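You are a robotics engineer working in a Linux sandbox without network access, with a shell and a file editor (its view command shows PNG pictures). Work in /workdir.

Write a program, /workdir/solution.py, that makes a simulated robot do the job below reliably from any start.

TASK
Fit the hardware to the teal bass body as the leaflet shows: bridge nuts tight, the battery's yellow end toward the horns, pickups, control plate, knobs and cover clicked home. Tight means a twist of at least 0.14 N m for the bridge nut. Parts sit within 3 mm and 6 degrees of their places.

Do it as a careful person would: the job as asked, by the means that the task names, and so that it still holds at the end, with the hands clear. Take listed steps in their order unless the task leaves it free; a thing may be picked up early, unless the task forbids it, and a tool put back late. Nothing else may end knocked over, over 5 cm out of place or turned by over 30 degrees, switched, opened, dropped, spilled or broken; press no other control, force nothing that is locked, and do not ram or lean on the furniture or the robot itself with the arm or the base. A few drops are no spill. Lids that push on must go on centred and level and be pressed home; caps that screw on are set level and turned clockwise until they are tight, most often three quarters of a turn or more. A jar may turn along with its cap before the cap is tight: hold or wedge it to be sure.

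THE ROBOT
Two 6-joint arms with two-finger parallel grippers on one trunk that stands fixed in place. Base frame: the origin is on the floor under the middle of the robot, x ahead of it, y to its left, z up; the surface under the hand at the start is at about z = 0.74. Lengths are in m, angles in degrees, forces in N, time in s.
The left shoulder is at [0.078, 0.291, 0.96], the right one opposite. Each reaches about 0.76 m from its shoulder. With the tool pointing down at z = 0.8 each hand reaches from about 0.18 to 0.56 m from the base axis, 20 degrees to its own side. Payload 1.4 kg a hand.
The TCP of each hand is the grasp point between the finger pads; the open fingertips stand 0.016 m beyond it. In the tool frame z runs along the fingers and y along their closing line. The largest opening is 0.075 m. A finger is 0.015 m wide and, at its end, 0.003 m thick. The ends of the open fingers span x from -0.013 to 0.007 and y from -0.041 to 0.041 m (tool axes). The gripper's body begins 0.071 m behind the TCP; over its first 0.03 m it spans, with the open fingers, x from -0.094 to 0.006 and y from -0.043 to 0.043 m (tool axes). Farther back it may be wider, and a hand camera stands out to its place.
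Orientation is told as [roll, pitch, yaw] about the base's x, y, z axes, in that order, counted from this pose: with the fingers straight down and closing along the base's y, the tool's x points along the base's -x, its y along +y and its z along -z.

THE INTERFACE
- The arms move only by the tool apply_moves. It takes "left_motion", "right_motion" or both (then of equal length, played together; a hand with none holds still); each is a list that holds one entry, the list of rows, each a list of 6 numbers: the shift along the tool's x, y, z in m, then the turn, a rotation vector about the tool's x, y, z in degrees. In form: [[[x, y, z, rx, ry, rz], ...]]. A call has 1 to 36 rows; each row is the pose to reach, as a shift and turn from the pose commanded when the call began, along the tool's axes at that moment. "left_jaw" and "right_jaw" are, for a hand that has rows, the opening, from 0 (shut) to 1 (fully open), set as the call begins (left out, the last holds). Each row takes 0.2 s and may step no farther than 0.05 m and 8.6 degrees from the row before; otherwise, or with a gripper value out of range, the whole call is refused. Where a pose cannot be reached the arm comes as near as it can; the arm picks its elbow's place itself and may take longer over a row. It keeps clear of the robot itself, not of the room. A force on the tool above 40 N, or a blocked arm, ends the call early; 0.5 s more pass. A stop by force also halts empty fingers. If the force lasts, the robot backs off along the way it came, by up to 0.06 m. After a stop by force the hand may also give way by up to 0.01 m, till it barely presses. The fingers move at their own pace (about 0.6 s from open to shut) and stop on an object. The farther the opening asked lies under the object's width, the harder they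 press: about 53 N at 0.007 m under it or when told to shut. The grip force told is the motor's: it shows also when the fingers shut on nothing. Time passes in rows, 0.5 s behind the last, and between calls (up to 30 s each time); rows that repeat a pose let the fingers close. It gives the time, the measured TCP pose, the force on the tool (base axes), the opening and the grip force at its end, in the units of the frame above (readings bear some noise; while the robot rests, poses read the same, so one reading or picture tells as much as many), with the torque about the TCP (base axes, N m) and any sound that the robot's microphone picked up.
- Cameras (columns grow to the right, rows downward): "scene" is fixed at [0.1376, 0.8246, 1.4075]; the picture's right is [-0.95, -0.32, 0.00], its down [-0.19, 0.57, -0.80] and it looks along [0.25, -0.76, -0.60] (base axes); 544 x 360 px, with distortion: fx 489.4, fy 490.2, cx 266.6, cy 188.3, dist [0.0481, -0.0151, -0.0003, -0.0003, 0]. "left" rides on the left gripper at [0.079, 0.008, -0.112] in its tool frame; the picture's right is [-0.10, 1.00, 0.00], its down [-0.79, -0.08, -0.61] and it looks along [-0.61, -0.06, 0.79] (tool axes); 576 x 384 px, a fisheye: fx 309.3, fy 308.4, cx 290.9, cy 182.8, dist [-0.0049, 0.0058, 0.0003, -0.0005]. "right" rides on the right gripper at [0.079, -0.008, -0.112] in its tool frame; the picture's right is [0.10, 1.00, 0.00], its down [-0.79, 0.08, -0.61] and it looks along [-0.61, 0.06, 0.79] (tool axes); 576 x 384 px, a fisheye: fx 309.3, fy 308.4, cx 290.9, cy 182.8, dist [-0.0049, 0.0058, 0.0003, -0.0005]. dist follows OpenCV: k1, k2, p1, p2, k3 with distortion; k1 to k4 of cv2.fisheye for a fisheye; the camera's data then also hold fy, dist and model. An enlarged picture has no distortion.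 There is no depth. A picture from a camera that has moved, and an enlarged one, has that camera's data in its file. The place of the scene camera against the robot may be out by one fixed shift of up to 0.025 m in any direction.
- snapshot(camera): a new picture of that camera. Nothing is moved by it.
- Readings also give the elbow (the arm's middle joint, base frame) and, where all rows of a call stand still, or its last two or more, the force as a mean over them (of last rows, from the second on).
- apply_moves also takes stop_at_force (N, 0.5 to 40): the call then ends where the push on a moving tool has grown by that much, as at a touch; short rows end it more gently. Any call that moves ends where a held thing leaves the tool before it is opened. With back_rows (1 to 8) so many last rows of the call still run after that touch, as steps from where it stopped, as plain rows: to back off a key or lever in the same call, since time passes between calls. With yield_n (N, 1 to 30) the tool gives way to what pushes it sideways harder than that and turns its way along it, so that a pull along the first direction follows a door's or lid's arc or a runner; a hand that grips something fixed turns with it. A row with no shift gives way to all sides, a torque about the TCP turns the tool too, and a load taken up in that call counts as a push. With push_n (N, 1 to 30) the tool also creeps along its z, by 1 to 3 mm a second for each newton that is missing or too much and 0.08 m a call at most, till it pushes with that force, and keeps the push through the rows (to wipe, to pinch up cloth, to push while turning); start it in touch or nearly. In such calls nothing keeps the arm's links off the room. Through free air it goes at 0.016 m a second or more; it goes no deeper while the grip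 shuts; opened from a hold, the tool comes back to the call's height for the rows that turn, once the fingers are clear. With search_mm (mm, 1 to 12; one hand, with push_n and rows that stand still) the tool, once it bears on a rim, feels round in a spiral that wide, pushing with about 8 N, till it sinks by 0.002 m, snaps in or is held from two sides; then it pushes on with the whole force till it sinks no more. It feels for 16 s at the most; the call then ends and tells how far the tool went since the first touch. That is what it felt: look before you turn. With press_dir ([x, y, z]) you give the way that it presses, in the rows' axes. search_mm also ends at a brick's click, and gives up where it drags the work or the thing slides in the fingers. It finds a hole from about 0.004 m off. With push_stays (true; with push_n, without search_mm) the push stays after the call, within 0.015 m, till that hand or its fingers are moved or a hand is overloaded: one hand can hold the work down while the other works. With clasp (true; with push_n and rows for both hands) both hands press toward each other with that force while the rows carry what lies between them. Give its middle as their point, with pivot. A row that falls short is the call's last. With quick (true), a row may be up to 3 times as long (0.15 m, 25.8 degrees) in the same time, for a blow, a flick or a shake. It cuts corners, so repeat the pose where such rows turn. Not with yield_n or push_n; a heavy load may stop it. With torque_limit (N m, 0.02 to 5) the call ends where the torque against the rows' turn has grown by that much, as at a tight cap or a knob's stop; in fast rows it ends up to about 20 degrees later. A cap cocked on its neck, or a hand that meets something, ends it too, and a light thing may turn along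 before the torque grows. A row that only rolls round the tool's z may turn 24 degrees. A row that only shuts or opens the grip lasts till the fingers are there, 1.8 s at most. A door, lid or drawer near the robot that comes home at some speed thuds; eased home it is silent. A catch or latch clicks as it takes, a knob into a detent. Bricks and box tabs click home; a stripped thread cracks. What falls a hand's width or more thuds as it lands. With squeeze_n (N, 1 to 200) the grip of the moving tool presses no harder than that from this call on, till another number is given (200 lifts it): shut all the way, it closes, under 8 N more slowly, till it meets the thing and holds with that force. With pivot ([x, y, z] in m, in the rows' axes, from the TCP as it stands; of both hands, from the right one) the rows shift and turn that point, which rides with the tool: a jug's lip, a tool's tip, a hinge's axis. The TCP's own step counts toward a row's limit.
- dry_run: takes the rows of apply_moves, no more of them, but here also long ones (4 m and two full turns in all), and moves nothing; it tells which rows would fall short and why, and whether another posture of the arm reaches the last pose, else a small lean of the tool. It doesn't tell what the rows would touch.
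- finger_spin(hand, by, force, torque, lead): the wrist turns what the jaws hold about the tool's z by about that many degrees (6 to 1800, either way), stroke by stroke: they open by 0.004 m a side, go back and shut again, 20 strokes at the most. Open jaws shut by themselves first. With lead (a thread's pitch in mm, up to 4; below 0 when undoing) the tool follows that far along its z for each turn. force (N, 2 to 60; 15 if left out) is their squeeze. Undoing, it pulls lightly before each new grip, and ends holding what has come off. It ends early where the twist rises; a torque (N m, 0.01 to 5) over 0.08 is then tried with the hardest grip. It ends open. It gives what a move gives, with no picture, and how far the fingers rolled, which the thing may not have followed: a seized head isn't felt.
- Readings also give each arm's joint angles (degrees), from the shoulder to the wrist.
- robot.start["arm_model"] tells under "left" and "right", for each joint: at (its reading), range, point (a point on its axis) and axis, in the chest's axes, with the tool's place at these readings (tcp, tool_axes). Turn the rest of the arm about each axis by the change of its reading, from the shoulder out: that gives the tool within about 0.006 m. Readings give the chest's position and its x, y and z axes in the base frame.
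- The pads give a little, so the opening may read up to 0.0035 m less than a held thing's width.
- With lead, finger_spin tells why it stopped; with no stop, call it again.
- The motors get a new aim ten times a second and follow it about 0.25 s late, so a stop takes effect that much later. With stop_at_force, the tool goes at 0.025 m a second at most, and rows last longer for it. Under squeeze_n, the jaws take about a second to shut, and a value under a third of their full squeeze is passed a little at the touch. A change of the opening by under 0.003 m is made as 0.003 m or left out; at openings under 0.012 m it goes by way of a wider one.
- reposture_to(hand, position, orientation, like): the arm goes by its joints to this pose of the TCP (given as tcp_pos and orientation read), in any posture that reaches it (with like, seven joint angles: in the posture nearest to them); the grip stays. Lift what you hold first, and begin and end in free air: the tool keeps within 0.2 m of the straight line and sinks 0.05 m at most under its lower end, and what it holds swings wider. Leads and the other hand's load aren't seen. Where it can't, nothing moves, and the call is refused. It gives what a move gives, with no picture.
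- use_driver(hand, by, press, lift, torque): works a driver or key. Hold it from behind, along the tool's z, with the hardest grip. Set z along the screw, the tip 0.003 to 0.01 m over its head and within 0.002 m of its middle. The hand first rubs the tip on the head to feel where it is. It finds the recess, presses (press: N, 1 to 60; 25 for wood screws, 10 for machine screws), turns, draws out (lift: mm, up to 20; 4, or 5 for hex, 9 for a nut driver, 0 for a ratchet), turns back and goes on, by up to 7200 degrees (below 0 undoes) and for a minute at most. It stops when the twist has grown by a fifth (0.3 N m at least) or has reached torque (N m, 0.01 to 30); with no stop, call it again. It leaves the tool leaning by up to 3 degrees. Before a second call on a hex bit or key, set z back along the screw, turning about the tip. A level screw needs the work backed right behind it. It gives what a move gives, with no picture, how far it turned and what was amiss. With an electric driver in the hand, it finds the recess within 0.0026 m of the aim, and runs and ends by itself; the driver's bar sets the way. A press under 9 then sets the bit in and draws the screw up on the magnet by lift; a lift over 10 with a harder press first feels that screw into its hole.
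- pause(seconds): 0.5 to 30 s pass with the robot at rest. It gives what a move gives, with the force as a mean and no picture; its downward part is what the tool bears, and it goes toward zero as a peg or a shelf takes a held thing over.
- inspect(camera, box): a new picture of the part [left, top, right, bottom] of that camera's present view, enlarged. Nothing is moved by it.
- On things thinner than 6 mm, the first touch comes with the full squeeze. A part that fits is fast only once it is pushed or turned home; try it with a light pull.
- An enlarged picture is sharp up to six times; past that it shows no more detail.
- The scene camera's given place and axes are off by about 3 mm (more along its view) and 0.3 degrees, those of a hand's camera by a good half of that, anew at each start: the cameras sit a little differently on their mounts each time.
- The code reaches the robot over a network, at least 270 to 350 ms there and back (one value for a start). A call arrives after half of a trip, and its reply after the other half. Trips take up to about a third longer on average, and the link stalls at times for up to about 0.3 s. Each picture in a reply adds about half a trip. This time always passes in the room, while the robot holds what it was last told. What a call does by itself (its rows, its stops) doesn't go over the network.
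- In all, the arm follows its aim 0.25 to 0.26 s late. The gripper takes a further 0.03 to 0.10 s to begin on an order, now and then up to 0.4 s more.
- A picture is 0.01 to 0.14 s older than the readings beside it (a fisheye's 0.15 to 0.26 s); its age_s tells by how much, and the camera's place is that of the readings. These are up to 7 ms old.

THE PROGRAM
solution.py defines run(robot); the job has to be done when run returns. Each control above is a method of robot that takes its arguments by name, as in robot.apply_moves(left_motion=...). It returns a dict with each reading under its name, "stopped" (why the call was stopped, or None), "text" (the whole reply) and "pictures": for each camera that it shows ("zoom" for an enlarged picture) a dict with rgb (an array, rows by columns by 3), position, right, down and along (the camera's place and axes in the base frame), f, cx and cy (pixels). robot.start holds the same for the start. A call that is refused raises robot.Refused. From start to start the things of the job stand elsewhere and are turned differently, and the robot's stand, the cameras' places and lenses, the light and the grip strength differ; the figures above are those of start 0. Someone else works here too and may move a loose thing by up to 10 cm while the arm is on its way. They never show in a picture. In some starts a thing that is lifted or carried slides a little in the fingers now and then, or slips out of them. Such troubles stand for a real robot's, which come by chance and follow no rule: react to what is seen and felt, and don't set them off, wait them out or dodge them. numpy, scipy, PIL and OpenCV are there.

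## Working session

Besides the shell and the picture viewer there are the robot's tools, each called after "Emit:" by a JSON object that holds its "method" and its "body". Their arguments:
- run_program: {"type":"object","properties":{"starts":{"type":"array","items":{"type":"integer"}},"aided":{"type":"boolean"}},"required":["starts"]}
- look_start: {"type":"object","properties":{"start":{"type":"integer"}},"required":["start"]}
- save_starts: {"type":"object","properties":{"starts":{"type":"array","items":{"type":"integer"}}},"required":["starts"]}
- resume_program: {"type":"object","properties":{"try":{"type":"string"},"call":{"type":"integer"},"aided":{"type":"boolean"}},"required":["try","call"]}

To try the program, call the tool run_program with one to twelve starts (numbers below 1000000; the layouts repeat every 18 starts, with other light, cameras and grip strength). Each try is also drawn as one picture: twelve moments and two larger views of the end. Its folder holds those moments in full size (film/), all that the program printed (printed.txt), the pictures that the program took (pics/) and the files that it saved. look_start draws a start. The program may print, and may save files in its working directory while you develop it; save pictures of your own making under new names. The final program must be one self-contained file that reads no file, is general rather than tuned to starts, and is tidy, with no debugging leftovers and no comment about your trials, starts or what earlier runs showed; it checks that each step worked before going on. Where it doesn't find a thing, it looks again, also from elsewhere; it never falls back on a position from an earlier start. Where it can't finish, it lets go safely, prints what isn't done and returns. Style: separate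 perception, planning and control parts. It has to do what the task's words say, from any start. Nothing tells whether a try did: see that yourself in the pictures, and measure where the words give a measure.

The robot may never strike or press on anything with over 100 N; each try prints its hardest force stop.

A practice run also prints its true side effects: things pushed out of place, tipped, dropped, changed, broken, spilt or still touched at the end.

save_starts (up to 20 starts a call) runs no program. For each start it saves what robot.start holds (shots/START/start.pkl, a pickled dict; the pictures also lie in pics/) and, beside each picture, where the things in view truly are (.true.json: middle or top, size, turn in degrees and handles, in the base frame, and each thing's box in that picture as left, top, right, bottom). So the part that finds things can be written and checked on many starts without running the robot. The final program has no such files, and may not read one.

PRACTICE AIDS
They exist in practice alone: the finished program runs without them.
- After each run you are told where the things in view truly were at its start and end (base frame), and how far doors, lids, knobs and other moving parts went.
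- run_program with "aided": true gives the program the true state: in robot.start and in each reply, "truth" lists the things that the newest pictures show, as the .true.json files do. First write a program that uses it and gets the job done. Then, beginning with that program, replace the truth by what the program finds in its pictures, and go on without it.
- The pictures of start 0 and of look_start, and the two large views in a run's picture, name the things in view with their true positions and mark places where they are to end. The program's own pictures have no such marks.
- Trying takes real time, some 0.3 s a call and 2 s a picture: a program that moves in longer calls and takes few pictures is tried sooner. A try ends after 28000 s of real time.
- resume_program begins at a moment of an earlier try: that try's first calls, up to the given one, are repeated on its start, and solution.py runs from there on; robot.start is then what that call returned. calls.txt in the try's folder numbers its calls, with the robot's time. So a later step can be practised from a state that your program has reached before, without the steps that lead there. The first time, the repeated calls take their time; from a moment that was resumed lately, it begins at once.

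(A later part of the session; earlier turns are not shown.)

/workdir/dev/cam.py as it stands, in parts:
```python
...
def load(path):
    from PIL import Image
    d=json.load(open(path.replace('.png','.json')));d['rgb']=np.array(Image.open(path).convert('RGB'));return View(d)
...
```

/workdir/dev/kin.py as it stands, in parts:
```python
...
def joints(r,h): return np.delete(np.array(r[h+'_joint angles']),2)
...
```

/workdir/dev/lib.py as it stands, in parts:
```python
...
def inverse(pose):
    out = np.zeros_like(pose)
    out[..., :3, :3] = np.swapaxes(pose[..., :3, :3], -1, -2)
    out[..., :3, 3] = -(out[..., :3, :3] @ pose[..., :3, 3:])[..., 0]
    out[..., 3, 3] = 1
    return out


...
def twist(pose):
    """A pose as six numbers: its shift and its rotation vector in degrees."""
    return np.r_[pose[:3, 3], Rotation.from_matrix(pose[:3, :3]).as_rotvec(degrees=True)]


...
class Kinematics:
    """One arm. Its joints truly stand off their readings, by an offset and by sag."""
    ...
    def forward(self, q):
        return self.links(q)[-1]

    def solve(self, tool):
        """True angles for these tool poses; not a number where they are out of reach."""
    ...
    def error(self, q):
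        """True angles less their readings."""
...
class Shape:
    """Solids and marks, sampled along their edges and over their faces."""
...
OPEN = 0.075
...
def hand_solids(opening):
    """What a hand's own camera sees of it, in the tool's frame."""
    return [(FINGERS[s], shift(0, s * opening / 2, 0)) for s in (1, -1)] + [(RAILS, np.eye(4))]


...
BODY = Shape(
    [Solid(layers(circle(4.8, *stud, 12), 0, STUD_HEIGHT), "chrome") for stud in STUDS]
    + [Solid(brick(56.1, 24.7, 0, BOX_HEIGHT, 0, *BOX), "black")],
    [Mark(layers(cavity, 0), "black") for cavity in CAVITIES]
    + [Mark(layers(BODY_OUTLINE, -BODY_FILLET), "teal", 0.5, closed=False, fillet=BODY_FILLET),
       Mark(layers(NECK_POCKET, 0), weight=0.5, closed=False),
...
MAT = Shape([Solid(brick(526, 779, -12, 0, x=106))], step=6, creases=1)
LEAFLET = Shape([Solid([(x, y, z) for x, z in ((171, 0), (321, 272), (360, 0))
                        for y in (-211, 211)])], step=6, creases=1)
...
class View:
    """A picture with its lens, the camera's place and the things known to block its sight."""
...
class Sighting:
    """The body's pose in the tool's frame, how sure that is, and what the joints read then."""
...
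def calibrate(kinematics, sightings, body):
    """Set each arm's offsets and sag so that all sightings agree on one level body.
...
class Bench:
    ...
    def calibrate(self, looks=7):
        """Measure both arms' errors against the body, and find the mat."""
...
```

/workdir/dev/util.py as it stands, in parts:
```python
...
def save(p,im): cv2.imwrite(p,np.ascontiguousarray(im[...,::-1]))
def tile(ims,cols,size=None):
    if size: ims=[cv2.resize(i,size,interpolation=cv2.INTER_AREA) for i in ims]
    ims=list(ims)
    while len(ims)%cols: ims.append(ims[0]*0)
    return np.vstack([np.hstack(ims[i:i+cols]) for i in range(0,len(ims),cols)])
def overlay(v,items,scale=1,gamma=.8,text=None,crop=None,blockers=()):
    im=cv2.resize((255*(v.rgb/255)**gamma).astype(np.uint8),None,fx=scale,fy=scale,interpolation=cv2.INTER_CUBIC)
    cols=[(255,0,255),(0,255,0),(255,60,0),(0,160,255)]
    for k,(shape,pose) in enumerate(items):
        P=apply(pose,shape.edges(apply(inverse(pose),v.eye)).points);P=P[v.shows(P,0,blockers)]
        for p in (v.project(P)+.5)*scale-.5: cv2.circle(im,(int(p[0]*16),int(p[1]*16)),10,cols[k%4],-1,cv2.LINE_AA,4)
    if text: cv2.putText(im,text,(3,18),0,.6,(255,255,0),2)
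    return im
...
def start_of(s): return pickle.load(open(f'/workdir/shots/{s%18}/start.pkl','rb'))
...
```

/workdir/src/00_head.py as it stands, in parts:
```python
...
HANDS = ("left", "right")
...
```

Emit:
{"method": "run_program", "body": {"starts": [0,6], "aided": true}}

```text
start 0: the program ran to its end; ended at 227 s after 110 calls; force stops 0; side effects: none; picture: runs/009_start0/film.png
truly, at the start (base frame, m): bass body middle [0.443, 0.026, 0.782], turned -90.0 degrees; bass bridge middle [0.378, 0.298, 0.757], turned -90.0 degrees; string saddle middle [0.463, 0.39, 0.762], turned 31.0 degrees; string saddle middle [0.289, 0.266, 0.762], turned 104.0 degrees; string saddle middle [0.574, 0.384, 0.762], turned -132.0 degrees; string saddle middle [0.637, 0.317, 0.762], turned -106.0 degrees; bass battery middle [0.643, -0.226, 0.765], turned 145.0 degrees; wide pickup middle [0.364, -0.251, 0.768], turned 136.0 degrees; slim pickup middle [0.335, -0.354, 0.763], turned 113.0 degrees; bridge nut middle [0.377, 0.382, 0.759], turned -147.0 degrees; bridge nut middle [0.619, 0.441, 0.752], turned -2.0 degrees; control plate middle [0.466, -0.309, 0.766], turned 81.0 degrees; dome knob middle [0.529, -0.265, 0.761], turned 176.0 degrees; dome knob middle [0.602, -0.272, 0.761], turned 150.0 degrees; dome knob middle [0.256, -0.255, 0.749], turned -121.0 degrees; battery cover middle [0.582, -0.349, 0.758], turned -141.0 degrees
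truly, at the end (base frame, m): bass body middle [0.443, 0.026, 0.782], turned -90.0 degrees; bass bridge middle [0.378, 0.298, 0.757], turned -90.0 degrees; string saddle middle [0.463, 0.39, 0.762], turned 31.0 degrees; string saddle middle [0.289, 0.266, 0.762], turned 104.0 degrees; string saddle middle [0.574, 0.384, 0.762], turned -132.0 degrees; string saddle middle [0.637, 0.317, 0.762], turned -106.0 degrees; bass battery middle [0.643, -0.226, 0.765], turned 145.0 degrees; wide pickup middle [0.364, -0.251, 0.768], turned 136.0 degrees; slim pickup middle [0.335, -0.354, 0.763], turned 113.0 degrees; bridge nut middle [0.377, 0.382, 0.759], turned -147.0 degrees; bridge nut middle [0.619, 0.441, 0.752], turned -2.0 degrees; control plate middle [0.466, -0.309, 0.766], turned 81.0 degrees; dome knob middle [0.529, -0.265, 0.761], turned 176.0 degrees; dome knob middle [0.602, -0.272, 0.761], turned 150.0 degrees; dome knob middle [0.256, -0.255, 0.749], turned -121.0 degrees; battery cover middle [0.582, -0.349, 0.758], turned -141.0 degrees
body [453.15  23.53 791.33   0.     0.   -89.89] mat [ 0.64  0.74 90.27] 0.52 [2.7 1.7 2.  3.8 2.4 3.5 1.7 2.3 3.5 3.3 0.8 4.5 2.4 4.1]
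[ 0.4  -0.35  0.49 -2.27  1.33  1.15] [0.   0.01 0.8 ] [-0.6  -0.19 -0.75]
[-0.02 -0.14  0.22 -1.36  1.03 -1.  ] [ 0.23 -0.45  0.57] [ 1.2   0.32 -1.54]
t 52.124717712402344 11.167325069
right 0 236 203 | right 1 107 96 | right 2 64 32 | right 3 19 13 | right 4 11 2 | left 0 227 174 | left 1 74 100 | left 2 50 50 | left 3 26 24 | left 4 22 2 | 15 15 15 t 112.69671130180359 14.123831879

start 6: the program ran to its end; ended at 234 s after 113 calls; force stops 0; side effects: none; picture: runs/009_start6/film.png
truly, at the start (base frame, m): bass body middle [0.337, 0.056, 0.782], turned 88.0 degrees; bass bridge middle [0.361, 0.342, 0.757], turned -53.0 degrees; string saddle middle [0.497, 0.372, 0.762], turned -57.0 degrees; string saddle middle [0.553, 0.35, 0.762], turned -29.0 degrees; string saddle middle [0.466, 0.43, 0.747], turned -179.0 degrees; string saddle middle [0.531, 0.267, 0.762], turned -118.0 degrees; bass battery middle [0.51, -0.23, 0.765], turned -88.0 degrees; wide pickup middle [0.259, -0.234, 0.768], turned 105.0 degrees; slim pickup middle [0.266, -0.314, 0.762], turned 138.0 degrees; bridge nut middle [0.458, 0.373, 0.759], turned -68.0 degrees; bridge nut middle [0.19, 0.383, 0.751], turned 42.0 degrees; control plate middle [0.394, -0.284, 0.77], turned -88.0 degrees; dome knob middle [0.46, -0.248, 0.761], turned -179.0 degrees; dome knob middle [0.353, -0.29, 0.761], turned -99.0 degrees; dome knob middle [0.606, -0.293, 0.761], turned -100.0 degrees; battery cover middle [0.525, -0.302, 0.758], turned -137.0 degrees
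truly, at the end (base frame, m): bass body middle [0.337, 0.056, 0.782], turned 88.0 degrees; bass bridge middle [0.361, 0.342, 0.757], turned -53.0 degrees; string saddle middle [0.497, 0.372, 0.762], turned -57.0 degrees; string saddle middle [0.553, 0.35, 0.762], turned -29.0 degrees; string saddle middle [0.466, 0.43, 0.747], turned -179.0 degrees; string saddle middle [0.531, 0.267, 0.762], turned -118.0 degrees; bass battery middle [0.51, -0.23, 0.765], turned -88.0 degrees; wide pickup middle [0.259, -0.234, 0.768], turned 105.0 degrees; slim pickup middle [0.266, -0.314, 0.762], turned 138.0 degrees; bridge nut middle [0.458, 0.373, 0.759], turned -68.0 degrees; bridge nut middle [0.19, 0.383, 0.751], turned 42.0 degrees; control plate middle [0.394, -0.284, 0.77], turned -88.0 degrees; dome knob middle [0.46, -0.248, 0.761], turned -179.0 degrees; dome knob middle [0.353, -0.29, 0.761], turned -99.0 degrees; dome knob middle [0.606, -0.293, 0.761], turned -100.0 degrees; battery cover middle [0.525, -0.302, 0.758], turned -137.0 degrees
body [343.31  69.76 791.15   0.     0.    90.13] mat [-28.27 -25.91 -88.2 ] 0.35 [6.8 3.8 5.8 3.3 4.7 4.5 3.1 4.6 2.1 2.4 3.3 5.3 2.4 3.5]
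[-3.35  0.53 -0.28  0.84 -1.4  -2.6 ] [-0.09  0.82  0.9 ] [ 1.35 -1.15  0.39]
[ 0.83  0.43 -0.82 -4.12 -1.85  3.7 ] [-0.25  0.24  1.42] [ 1.12  1.43 -2.23]
t 55.77717351913452 11.796887873
right 0 228 192 | right 1 93 99 | right 2 46 53 | right 3 35 18 | right 4 12 6 | left 0 231 187 | left 1 102 85 | left 2 40 45 | left 3 31 14 | left 4 11 3 | 15 15 15 t 115.64788293838501 14.97414055
```

```bash
cd /workdir/dev; cat >> util.py <<'EOF'
def unstrip(d):
    v=View.__new__(View);v.__dict__.update(d);v.cache={}
    v.blockers=[(s,inverse(v.local)@p) for s,p in hand_solids(OPEN)];return v
import glob
def logs(pattern): return {int(p.split('start')[1].split('/')[0]):pickle.load(open(p,'rb')) for p in sorted(glob.glob(f'/workdir/runs/{pattern}_start*/log.pkl'))}
EOF
cat > ca.py <<'EOF'
from util import *
LG=logs('009')
for s,L in LG.items():
    st=start_of(s);K={h:Kinematics(st,h) for h in HANDS};SG=[Sighting(**d) for d in L['sight']]
    body,d=calibrate(K,SG,L['body'])
    for g in SG:
        k=K[g.hand];seen=k.forward(g.joints+k.error(g.joints))@g.body
        cam=k.forward(g.joints+k.error(g.joints))
        e=body@inverse(seen)@cam
        sd=np.sqrt(np.diag(np.linalg.inv(g.information)))*[1e3,1e3,1e3,57,57,57]
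        print(g.hand[0],g.joints.round(0),(e[:3,3]-cam[:3,3])*1e3,twist(e@inverse(cam))[3:],(k.solve(e)-k.solve(cam)),sd[[0,2,3]])
    ims=[overlay(unstrip(v),[(BODY,L['body']),(Shape(MAT.solids+LEAFLET.solids,step=6,creases=1),L['mat'])]) for v in L['cal']]
save('/tmp/a.png',tile(ims[::2]+ims[1:2],4,(480,320)))
EOF
python3 ca.py
```

```text
l [26. 23. 84. 66. 78. 26.] [ 0.   -0.89  0.13] [ 0.41 -0.24  0.21] [ 0.32 -0.01 -0.11  0.01  0.55  0.44] [0.13 0.21 0.1 ]
l [-10.  10. 142.   0.  21.  73.] [-0.13 -1.17  1.46] [0.27 0.21 0.06] [ 0.27 -0.57 -0.04  0.45  0.43  0.36] [0.25 0.3  0.1 ]
l [ 60.  -7. 151.  -9. 132. -77.] [-0.18 -0.52  0.23] [ 0.28 -0.19 -0.17] [ 0.15  0.11  0.05 -0.24  0.2  -0.32] [0.22 0.25 0.09]
l [ 65.  37. 101.  61. 152. -89.] [ 1.01 -0.27 -1.99] [-0.04 -0.12  0.41] [-0.13  0.74 -0.63  0.39  0.01  0.65] [0.11 0.2  0.09]
l [ 40. -42. 155.  25.  89.  97.] [-0.77 -1.07  0.19] [ 0.44 -0.02  0.15] [ 0.94  0.22 -0.36  0.42  1.    0.55] [0.4  0.29 0.09]
l [ 13. -11. 130.  31.  75. -94.] [-0.94 -0.71  1.59] [-0.1   0.05  0.07] [ 0.17 -0.28 -0.16  0.39  0.04  0.27] [0.14 0.21 0.09]
l [-11.  63.  57.  74.  29.  96.] [-0.27 -1.03 -0.58] [ 0.06 -0.04 -0.12] [ 0.12 -0.04  0.17 -0.2   0.05  0.03] [0.14 0.22 0.08]
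r [  3.  43.  87.  23.  29. 108.] [0.89 0.62 0.27] [-0.25  0.3  -0.18] [ 0.1   0.02 -0.34  0.39  0.34  0.28] [0.1  0.22 0.09]
r [  67.   54.   57.   71.  136. -100.] [-0.24 -0.18 -2.28] [ 0.11 -0.2  -0.21] [ 0.05  0.16  0.31 -0.38  0.14  0.37] [0.09 0.19 0.09]
r [  41.   14.  158.  -51.   90. -113.] [-0.3   0.71  0.36] [0.03 0.03 0.38] [-0.08 -0.14 -0.    0.14 -0.42 -0.18] [0.1  0.18 0.08]
r [ 50.   1. 115.  35.  92. -51.] [-0.27  0.11 -0.31] [ 0.06 -0.12  0.05] [ 0.07 -0.1   0.23 -0.25  0.06 -0.02] [0.21 0.4  0.12]
r [ 66.  39.  61.  57. 113.  89.] [-0.18 -0.1  -2.33] [-0.51 -0.53 -0.24] [0.28 0.28 0.04 0.03 0.85 0.22] [0.34 0.25 0.09]
r [ 28.   9. 144. -28.  58. 108.] [-0.37  0.13  0.03] [-0.41  0.02 -0.06] [ 0.15 -0.32 -0.13  0.76  0.37 -0.21] [0.23 0.36 0.11]
r [23. 41. 67. 59. 57. -1.] [-0.08  2.44  0.32] [-0.16 -0.39 -0.14] [ 0.38 -0.23  0.24 -0.58  0.42  0.51] [0.13 0.2  0.07]
l [40. 21. 88. 65. 71. 53.] [ 1.62  0.61 -0.73] [ 0.73 -0.28  0.17] [ 0.07  0.31 -0.51  0.35  0.77  0.18] [0.09 0.24 0.12]
l [  65.  -37.  144.   36.  105. -109.] [-1.17  0.64 -0.77] [ 0.09  0.14 -0.3 ] [ 0.02 -0.32  0.2   0.22 -0.22 -0.19] [0.08 0.3  0.11]
l [ 66.  42.  67.  80. 121. -84.] [-1.48 -1.15 -3.23] [-0.02 -0.46  0.18] [ 0.34  0.21  0.55 -0.66  0.31  0.68] [0.09 0.17 0.1 ]
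l [ -9.  -1. 168. -33.  26. 108.] [1.65 1.33 0.5 ] [-0.43  0.29 -0.38] [-0.38  0.64 -0.92  1.29 -0.79 -0.7 ] [0.15 0.25 0.08]
l [ 38. -17. 143.  26.  74.  40.] [1.41 1.46 0.11] [ 0.28 -0.28 -0.13] [-0.29  0.05 -0.19  0.24  0.16 -0.58] [0.23 0.22 0.08]
l [ 27.   8. 114.  49.  60. -86.] [-0.22 -1.26  2.64] [ 0.09 -0.02 -0.06] [ 0.28 -0.13 -0.5   0.52  0.12  0.24] [0.14 0.16 0.06]
l [  5.  17. 132.  39.  27. 106.] [0.28 0.74 0.91] [ 0.1   0.15 -0.43] [-0.15  0.4  -0.88  1.76  0.2  -1.26] [0.12 0.21 0.09]
r [ -7.  26. 120.  62.  36.  17.] [ 2.56  0.14 -0.79] [-0.32 -0.1   0.27] [ 0.2   0.43 -0.79  0.13  0.31  0.11] [0.14 0.22 0.09]
r [ 73. -11. 130.  39. 122. -49.] [-0.31 -0.33 -0.04] [-0.01  0.15  0.17] [-0.05 -0.17  0.08  0.06 -0.22 -0.16] [0.18 0.33 0.1 ]
r [ 14.   6. 162. -40.  50. 105.] [-1.1   0.47  0.11] [-0.04  0.05  0.09] [ 0.16 -0.23  0.12  0.16  0.07  0.02] [0.13 0.2  0.08]
r [ 65.  29.  81.  78. 120.  84.] [ 0.43 -0.96  0.43] [ 0.08 -0.35  0.07] [ 0.01 -0.41  0.55 -0.38  0.29 -0.05] [0.16 0.17 0.07]
r [ 73.  42.  57.  81. 122. -84.] [-1.14 -0.09 -0.78] [-0.2   0.49 -0.09] [ 0.02  0.33 -0.59  0.67 -0.41  0.16] [0.09 0.24 0.12]
r [ 24. -30. 150.  28.  66.  73.] [ 0.21 -1.63 -0.65] [ 0.09 -0.25  0.19] [-0.57 -0.1   0.26 -0.11 -0.43 -0.7 ] [0.26 0.31 0.09]
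r [ 28.  31.  79.  77.  64. -76.] [2.31 1.75 1.27] [-0.38  0.29  0.18] [ 0.15  1.14 -2.04  1.35  0.19 -0.03] [0.11 0.14 0.07]
```

View /tmp/a.png

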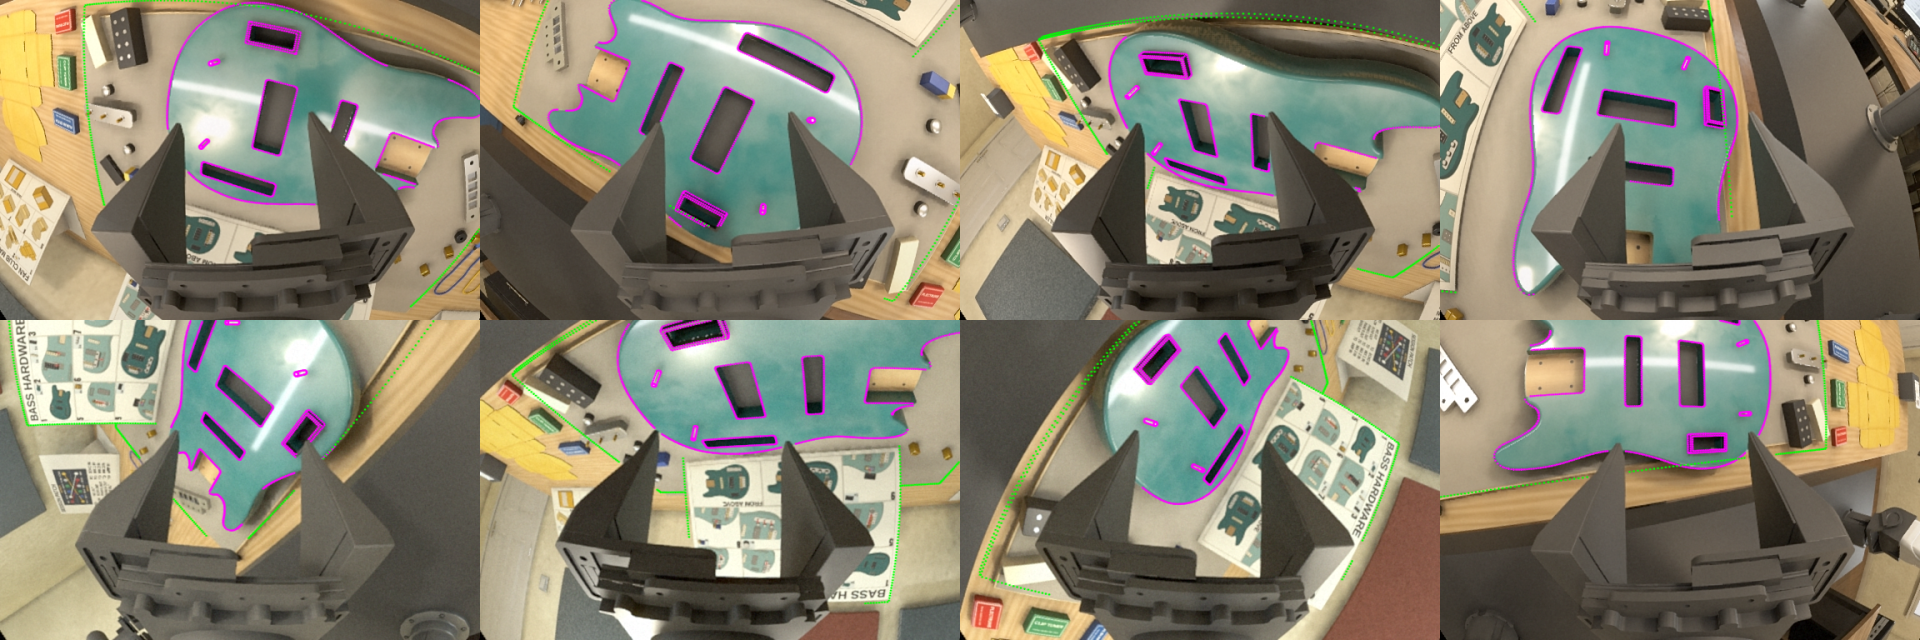

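```bash
cd /workdir && ls -la src dev && wc -l src/* dev/*.py
```

```text
dev:
total 168
drwxr-xr-x 3 agent agent  4096 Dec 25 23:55 .
drwxr-xr-x 8 agent agent  4096 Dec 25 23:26 ..
drwxr-xr-x 2 agent agent  4096 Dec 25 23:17 __pycache__
-rw-r--r-- 1 agent agent  3577 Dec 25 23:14 ba1.py
-rw-r--r-- 1 agent agent  1213 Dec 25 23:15 ba2.py
-rw-r--r-- 1 agent agent   910 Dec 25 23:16 ba3.py
-rw-r--r-- 1 agent agent  2302 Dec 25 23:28 ba4.py
-rw-r--r-- 1 agent agent   351 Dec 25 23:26 build.py
-rw-r--r-- 1 agent agent   755 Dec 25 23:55 ca.py
-rw-r--r-- 1 agent agent  2670 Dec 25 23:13 cam.py
-rw-r--r-- 1 agent agent   384 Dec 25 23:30 cu.py
-rw-r--r-- 1 agent agent  3358 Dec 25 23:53 d_survey.py
-rw-r--r-- 1 agent agent  1906 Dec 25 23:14 edge.py
-rw-r--r-- 1 agent agent   347 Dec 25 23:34 fg.py
-rw-r--r-- 1 agent agent  3000 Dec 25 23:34 fg2.py
-rw-r--r-- 1 agent agent  2437 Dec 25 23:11 kin.py
-rw-r--r-- 1 agent agent 63760 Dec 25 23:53 lib.py
-rw-r--r-- 1 agent agent   642 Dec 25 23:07 mont.py
-rw-r--r-- 1 agent agent  1123 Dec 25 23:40 pf.py
-rw-r--r-- 1 agent agent  4340 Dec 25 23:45 pm.py
-rw-r--r-- 1 agent agent   631 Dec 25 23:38 t1.py
-rw-r--r-- 1 agent agent   508 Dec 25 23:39 t2.py
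-rw-r--r-- 1 agent agent  1266 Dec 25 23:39 t3.py
-rw-r--r-- 1 agent agent   790 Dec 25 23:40 t4.py
-rw-r--r-- 1 agent agent  5157 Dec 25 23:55 util.py

src:
total 92
drwxr-xr-x 2 agent agent  4096 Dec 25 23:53 .
drwxr-xr-x 8 agent agent  4096 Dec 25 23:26 ..
-rw-r--r-- 1 agent agent   761 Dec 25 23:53 00_head.py
-rw-r--r-- 1 agent agent  2696 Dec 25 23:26 10_geometry.py
-rw-r--r-- 1 agent agent  3928 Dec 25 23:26 20_arm.py
-rw-r--r-- 1 agent agent  9136 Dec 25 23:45 30_shapes.py
-rw-r--r-- 1 agent agent  4014 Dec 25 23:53 40_models.py
-rw-r--r-- 1 agent agent  4745 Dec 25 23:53 44_parts.py
-rw-r--r-- 1 agent agent 10239 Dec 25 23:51 50_views.py
-rw-r--r-- 1 agent agent  7434 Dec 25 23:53 54_body.py
-rw-r--r-- 1 agent agent  9926 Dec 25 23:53 60_terrain.py
-rw-r--r-- 1 agent agent  6345 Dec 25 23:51 70_control.py
-rw-r--r-- 1 agent agent  4538 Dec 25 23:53 76_bench.py
    25 src/00_head.py
    92 src/10_geometry.py
    78 src/20_arm.py
   188 src/30_shapes.py
    76 src/40_models.py
   109 src/44_parts.py
   213 src/50_views.py
   158 src/54_body.py
   191 src/60_terrain.py
   144 src/70_control.py
    99 src/76_bench.py
    71 dev/ba1.py
    29 dev/ba2.py
    21 dev/ba3.py
    28 dev/ba4.py
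     7 dev/build.py
    13 dev/ca.py
    52 dev/cam.py
     8 dev/cu.py
    55 dev/d_survey.py
    38 dev/edge.py
    10 dev/fg.py
    50 dev/fg2.py
    52 dev/kin.py
  1371 dev/lib.py
    14 dev/mont.py
    23 dev/pf.py
    54 dev/pm.py
    11 dev/t1.py
    12 dev/t2.py
    20 dev/t3.py
    12 dev/t4.py
    80 dev/util.py
  3404 total
```

```bash
cd /workdir && cat src/00_head.py src/10_geometry.py src/20_arm.py src/30_shapes.py
```

```text
"""Fit the hardware to the teal bass body, in the order of the leaflet.

The file has these parts: geometry, models (arm, hand, body, hardware), perception, planning,
control and the job itself. Lengths are in m and angles in degrees unless a name says otherwise;
the drawings of the models are in mm.
"""
from dataclasses import dataclass, field
from functools import cache, cached_property
from itertools import product

import cv2
import numpy as np
from scipy.interpolate import CubicSpline
from scipy.optimize import least_squares
from scipy.spatial import ConvexHull
from scipy.spatial.transform import Rotation

MM = 0.001
HANDS = ("left", "right")


class Trouble(Exception):
    """A step did not work out; the message says what was seen or felt."""


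# ======================================================================================
# Geometry
# ======================================================================================

X, Y, Z = np.eye(3)


def unit(v):
    v = np.asarray(v, float)
    return v / np.maximum(np.linalg.norm(v, axis=-1, keepdims=True), 1e-12)


def shift(x, y=None, z=None):
    """A translation, or a stack of them, as 4 x 4 matrices."""
    p = np.asarray(x, float) if y is None else np.stack(np.broadcast_arrays(x, y, z), -1)
    out = np.tile(np.eye(4), p.shape[:-1] + (1, 1))
    out[..., :3, 3] = p
    return out


def turn(axis, degrees=1.0):
    """A rotation by the vector axis * degrees, or a stack of them, as 4 x 4 matrices."""
    v = np.asarray(axis, float) * np.radians(np.asarray(degrees, float))[..., None]
    out = np.tile(np.eye(4), v.shape[:-1] + (1, 1))
    if v.size:
        matrices = Rotation.from_rotvec(v.reshape(-1, 3)).as_matrix()
        out[..., :3, :3] = matrices.reshape(v.shape[:-1] + (3, 3))
    return out


def frame(x, y, z, origin=(0, 0, 0)):
    out = shift(origin)
    out[:3, :3] = np.array([x, y, z], float).T
    return out


def inverse(pose):
    out = np.zeros_like(pose)
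    out[..., :3, :3] = np.swapaxes(pose[..., :3, :3], -1, -2)
    out[..., :3, 3] = -(out[..., :3, :3] @ pose[..., :3, 3:])[..., 0]
    out[..., 3, 3] = 1
    return out


def apply(pose, points):
    """Carry points by one pose, or a list of points by each of a stack of poses."""
    points = np.asarray(points, float)
    if pose.ndim == 2:
        return points @ pose[:3, :3].T + pose[:3, 3]
    return points @ np.swapaxes(pose[..., :3, :3], -1, -2) + pose[..., None, :3, 3]


def spin(pose):
    """The rotation of a pose alone."""
    out = pose.copy()
    out[..., :3, 3] = 0
    return out


def twist(pose):
    """A pose as six numbers: its shift and its rotation vector in degrees."""
    return np.r_[pose[:3, 3], Rotation.from_matrix(pose[:3, :3]).as_rotvec(degrees=True)]


def untwist(numbers):
    return shift(numbers[:3]) @ turn(numbers[3:])


def angle(a, b):
    return np.degrees(np.arccos(np.clip((unit(a) * unit(b)).sum(-1), -1, 1)))


def swing(a, b):
    """The shortest rotation that takes direction a to direction b."""
    axis = np.cross(a, b)
    if np.linalg.norm(axis) < 1e-9:
        axis = np.cross(a, X if abs(unit(a)[0]) < 0.9 else Y)
    return turn(unit(axis), angle(a, b))


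def heading(v):
    return np.degrees(np.arctan2(v[..., 1], v[..., 0]))


def gap(a, b):
    """Distance and angle between two poses."""
    return (np.linalg.norm(a[:3, 3] - b[:3, 3]), np.linalg.norm(twist(inverse(a) @ b)[3:]))


DOWN = np.diag([-1.0, 1.0, -1.0, 1.0])


# ======================================================================================
# Models: the arm
# ======================================================================================

class Kinematics:
    """One arm. Its joints truly stand off their readings, by an offset and by sag."""

    LOW = np.array([-148.0, -88, 2, -88, 2, -118])
    HIGH = np.array([173.0, 118, 175, 88, 178, 118])
    HUB, UPPER, FORE, KINK, WRIST, PALM, CRANK = 0.02, 0.264, 0.245, 0.06, 0.074, 0.1663, 0.044

    def __init__(self, start, hand):
        self.side = 1 if hand == "left" else -1
        points = np.array(start["arm_model"][hand]["point"])
        self.base = np.array([points[0, 0], points[0, 1], points[1, 2]]) + start["chest position"]
        self.offset = np.zeros(6)
        self.sag = np.zeros(3)

    def links(self, q):
        """Frames of the elbow, the two wrist joints and the tool at these true angles."""
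        q, s = np.moveaxis(np.asarray(q, float), -1, 0), self.side
        elbow = (shift(self.base) @ turn(Z, -s * q[0]) @ shift(self.HUB, 0, 0) @ turn(Y, q[1])
                 @ shift(0, 0, self.UPPER) @ turn(Y, q[2]))
        wrist = elbow @ shift(-self.KINK, 0, self.FORE) @ turn(Y, q[3])
        palm = wrist @ shift(0, 0, self.WRIST) @ turn(X, -s * (q[4] - 90))
        return elbow, wrist, palm, palm @ turn(Z, -s * q[5]) @ shift(self.CRANK, 0, self.PALM)

    def forward(self, q):
        return self.links(q)[-1]

    def solve(self, tool):
        """True angles for these tool poses; not a number where they are out of reach."""
        x, z = tool[..., :3, 0], tool[..., :3, 2]
        pivot = tool[..., :3, 3] - self.CRANK * x - self.PALM * z - self.base
        azimuth = np.arctan2(pivot[..., 1], pivot[..., 0])
        out = np.stack([np.cos(azimuth), np.sin(azimuth), 0 * azimuth], -1)
        across = np.cross(Z, out)
        pitch = np.arctan2((z * out).sum(-1), z[..., 2]) % (2 * np.pi)
        a = (pivot * out).sum(-1) - self.HUB - self.WRIST * np.sin(pitch)
        b = pivot[..., 2] - self.WRIST * np.cos(pitch)
        fore = np.hypot(self.FORE, self.KINK)
        cosine = (a * a + b * b - self.UPPER ** 2 - fore ** 2) / (2 * self.UPPER * fore)
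        bend = np.arccos(np.where(np.abs(cosine) < 1, cosine, np.nan))
        shoulder = np.arctan2(a, b) - np.arctan2(fore * np.sin(bend),
                                                 self.UPPER + fore * np.cos(bend))
        elbow = bend + np.arctan2(self.KINK, self.FORE)
        yaw = np.arcsin(np.clip((z * across).sum(-1), -1, 1))
        zero = out * np.cos(pitch)[..., None] - Z * np.sin(pitch)[..., None]
        roll = np.arctan2((x * np.cross(z, zero)).sum(-1), (x * zero).sum(-1))
        s = self.side
        return np.degrees(np.stack([-s * azimuth, shoulder, elbow, pitch - shoulder - elbow,
                                    np.pi / 2 + s * yaw, -s * roll], -1))

    def error(self, q):
        """True angles less their readings."""
        q = np.radians(np.asarray(q, float))
        wrist = 0.12 * np.sin(q[..., 1:4].sum(-1))
        elbow = wrist + 0.48 * np.sin(q[..., 1] + q[..., 2] - np.arctan2(self.KINK, self.FORE))
        shoulder = elbow + 0.85 * np.sin(q[..., 1])
        out = np.zeros(q.shape) + self.offset
        out[..., 1:4] += self.sag * np.stack([shoulder, elbow, wrist], -1)
        return out

    def true_pose(self, read):
        q = self.solve(read)
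        return self.forward(q + self.error(q)) if np.isfinite(q).all() else read

    def read_pose(self, q):
        """What the tool reads at these true angles."""
        return self.forward(q - self.error(q - self.error(q)))

    def slack(self, q):
        """Degrees left to the nearest joint limit or to a stretched elbow."""
        read = q - self.error(q)
        room = np.minimum(read - self.LOW, self.HIGH - read).min(-1)
        return np.nan_to_num(np.minimum(room, 0.5 * (read[..., 2] - 24)), nan=-90)


# ======================================================================================
# Models: shapes made of convex solids, with the edges that a camera can see of them
# ======================================================================================

# How the colour changes from a material to what usually lies beside it (red, green, blue).
CONTRAST = {"black": (1, 1, 1), "brass": (-1, -0.4, 1.4), "yellow": (-1, -0.4, 1.4),
            "blue": (1, 0.5, -1.2), "cream": (-1, -1, -0.5), "teal": (1, -0.5, -0.3),
            "spot": (-1, -1, -1), "chrome": (0, 0, 0), "steel": (0, 0, 0), "any": (0, 0, 0)}


def rounded(length, width, radius=0.0, x=0.0, y=0.0):
    """Corners of a rectangle, counterclockwise, with rounded corners."""
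    arc = np.radians(np.linspace(0, 90, 5 if radius else 1))
    points = [np.c_[x + sx * (length / 2 - radius) + radius * np.cos(arc + k * np.pi / 2),
                    y + sy * (width / 2 - radius) + radius * np.sin(arc + k * np.pi / 2)]
              for k, (sx, sy) in enumerate([(1, 1), (-1, 1), (-1, -1), (1, -1)])]
    return np.vstack(points)


def circle(diameter, x=0.0, y=0.0, sides=24):
    t = np.arange(sides) * 2 * np.pi / sides
    radius = diameter / (1 + np.cos(np.pi / sides))
    return np.c_[x + radius * np.cos(t), y + radius * np.sin(t)]


def layers(outline, *heights):
    return np.vstack([np.c_[outline, np.full(len(outline), z)] for z in heights])


def brick(length, width, low, high, radius=0.0, x=0.0, y=0.0):
    """Core of a box whose edges are all rounded by that radius."""
    outline = rounded(length - 2 * radius, width - 2 * radius, 0, x, y)
    return layers(outline, low + radius, high - radius)


class Solid:
    """The convex hull of some points (mm), grown by a radius."""

    def __init__(self, points, material="any", radius=0.0):
        hull = ConvexHull(np.asarray(points, float) * MM)
        self.material, self.radius = material, radius * MM
        self.corners = hull.points[hull.vertices]
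        self.facets = hull.points[hull.simplices]
        self.normals = hull.equations[:, :3]
        self.planes = np.unique(hull.equations.round(7), axis=0) - [0, 0, 0, self.radius]
        self.creases = []
        for i, others in enumerate(hull.neighbors):
            for k, j in enumerate(others):
                if j > i and angle(self.normals[i], self.normals[j]) > 1:
                    a, b = hull.points[np.delete(hull.simplices[i], k)]
                    self.creases.append((a, b, self.normals[i], self.normals[j]))

    def depth(self, points):
        """How far the points lie inside (below zero: about how far outside)."""
        return -(points @ self.planes[:, :3].T + self.planes[:, 3]).max(-1)

    def hides(self, eye, points, margin=0.0):
        rate = (points - eye) @ self.planes[:, :3].T
        start = self.planes[:, :3] @ eye + self.planes[:, 3] - margin
        when = -start / np.where(np.abs(rate) < 1e-12, 1e-12, rate)
        enter = np.where(rate < 0, when, 0).max(-1)
        return enter < np.where(rate < 0, 1, np.minimum(when, 1)).min(-1)


@dataclass
class Mark:
    """A line drawn on a face (mm), counterclockwise round its material, seen from outside."""
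    points: np.ndarray
    material: str = "any"
    weight: float = 1.0
    normal: tuple = (0, 0, 1)
    closed: bool = True
    fillet: float = 0.0


@dataclass
class Edges:
    points: np.ndarray
    along: np.ndarray
    outward: np.ndarray
    weight: np.ndarray
    contrast: np.ndarray

    def __getitem__(self, keep):
        return Edges(*(column[keep] for column in vars(self).values()))


class Shape:
    """Solids and marks, sampled along their edges and over their faces."""

    def __init__(self, solids, marks=(), step=2.0, creases=0.5):
        self.solids, self.step = list(solids), step * MM
        rows = []
        for owner, solid in enumerate(self.solids):
            for a, b, first, second in solid.creases:
                sharp = creases if angle(first, second) > 50 else 0.0
                rows += self._sample(a, b, first, second, solid.radius, 1.0, sharp, owner,
                                     solid.material)
        for mark in marks:
            points, normal = mark.points * MM, np.array(mark.normal, float)
            count = len(points) - (not mark.closed)
            for a, b in zip(points[:count], np.roll(points, -1, 0)):
                rows += self._sample(a, b, normal, unit(np.cross(b - a, normal)),
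                                     mark.fillet * MM, mark.weight, 0.0, -1, mark.material)
        columns = [np.array(column) for column in zip(*rows)]
        point, _, first, second, radius, _, _, owners, _ = columns
        materials = np.array([solid.material for solid in self.solids] + [""])[owners]
        keep = np.ones(len(rows), bool)
        for owner, solid in enumerate(self.solids):
            one, other = (solid.depth(point + a * (radius[:, None] + 0.2 * MM) - b * 0.2 * MM) > 0
                          for a, b in ((first, second), (second, first)))
            buried = np.where(materials == solid.material, one | other, one & other)
            keep &= ~buried | np.isin(owners, (owner, -1))
        (self.point, self.along, self.first, self.second, self.radius, self.weight, self.sharp,
         self.owner, self.contrast) = (column[keep] for column in columns)
        if self.solids:
            self._sample_faces()

    def _sample(self, a, b, first, second, radius, weight, sharp, owner, material):
        length = np.linalg.norm(b - a)
        count = max(1, round(length / self.step))
        share = weight * length / count / self.step
        return [(a + (b - a) * (k + 0.5) / count, unit(b - a), first, second, radius, share,
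                 sharp, owner, unit(CONTRAST[material])) for k in range(count)]

    def _sample_faces(self, count=240):
        facets = np.vstack([solid.facets for solid in self.solids])
        normals = np.vstack([solid.normals for solid in self.solids])
        owners = np.concatenate([[k] * len(s.facets) for k, s in enumerate(self.solids)])
        area = np.linalg.norm(np.cross(facets[:, 1] - facets[:, 0], facets[:, 2] - facets[:, 0]),
                              axis=1)
        pick = np.searchsorted(np.cumsum(area) / area.sum(), (np.arange(count) + 0.5) / count)
        mix = np.random.default_rng(0).dirichlet([1.5] * 3, count)
        radius = np.array([solid.radius for solid in self.solids])[owners[pick], None]
        points = (facets[pick] * mix[..., None]).sum(1) + radius * normals[pick]
        free = np.max([s.depth(points + 0.2 * MM * normals[pick]) for s in self.solids], 0) < 0
        self.skin, self.skin_normal = points[free], normals[pick][free]
        self.skin_owner = owners[pick][free]
        self.hull = np.vstack([solid.corners + solid.radius * 0.85 * np.sign(
            solid.corners - solid.corners.mean(0)) for solid in self.solids])
        self.reach = np.linalg.norm(self.hull, axis=1).max()

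    def depth(self, points):
        return np.max([solid.depth(points) for solid in self.solids], 0)

    def hides(self, eye, points, margin=0.0):
        hidden = np.zeros(len(points), bool)
        for solid in self.solids:
            hidden |= solid.hides(eye, points, margin)
        return hidden

    def _unhidden(self, eye, points, owner):
        seen = np.ones(len(points), bool)
        for k, solid in enumerate(self.solids):
            others = owner != k
            if others.any():
                seen[others] &= ~solid.hides(eye, points[others], -0.15 * MM)
        return seen

    def edges(self, eye):
        """The outlines, creases and marks that show from this point of the shape's frame."""
        sight = unit(eye - self.point)
        a, b = (self.first * sight).sum(1), (self.second * sight).sum(1)
        mark = self.owner < 0
        rim = np.where(mark, (self.radius > 0) & (a > 0.1) & (b < 0.05), a * b < 0)
        flat = mark & (self.radius == 0) & (a > 0.15)
        crease = ~mark & (a > 0.12) & (b > 0.12) & (self.sharp > 0)
        keep = np.flatnonzero(rim | flat | crease)
        middle = unit(self.first[keep] + self.second[keep])
        side = unit(np.cross(self.along[keep], sight[keep]))
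        side *= np.sign((side * middle).sum(1, keepdims=True))
        crease, flat = crease[keep], flat[keep]
        outward = np.where(crease[:, None], middle, side)
        points = self.point[keep] + self.radius[keep, None] * outward
        edges = Edges(points, self.along[keep],
                      np.where(flat[:, None], self.second[keep], outward),
                      self.weight[keep] * np.where(crease, self.sharp[keep], 1.0),
                      self.contrast[keep] * ~crease[:, None])
        return edges[self._unhidden(eye, points, self.owner[keep])]

    def faces(self, eye):
        """Points of the faces that show from there, and the solid that each lies on."""
        facing = (unit(eye - self.skin) * self.skin_normal).sum(1) > 0.2
        points, owner = self.skin[facing], self.skin_owner[facing]
        seen = self._unhidden(eye, points, owner)
        return points[seen], owner[seen]
```

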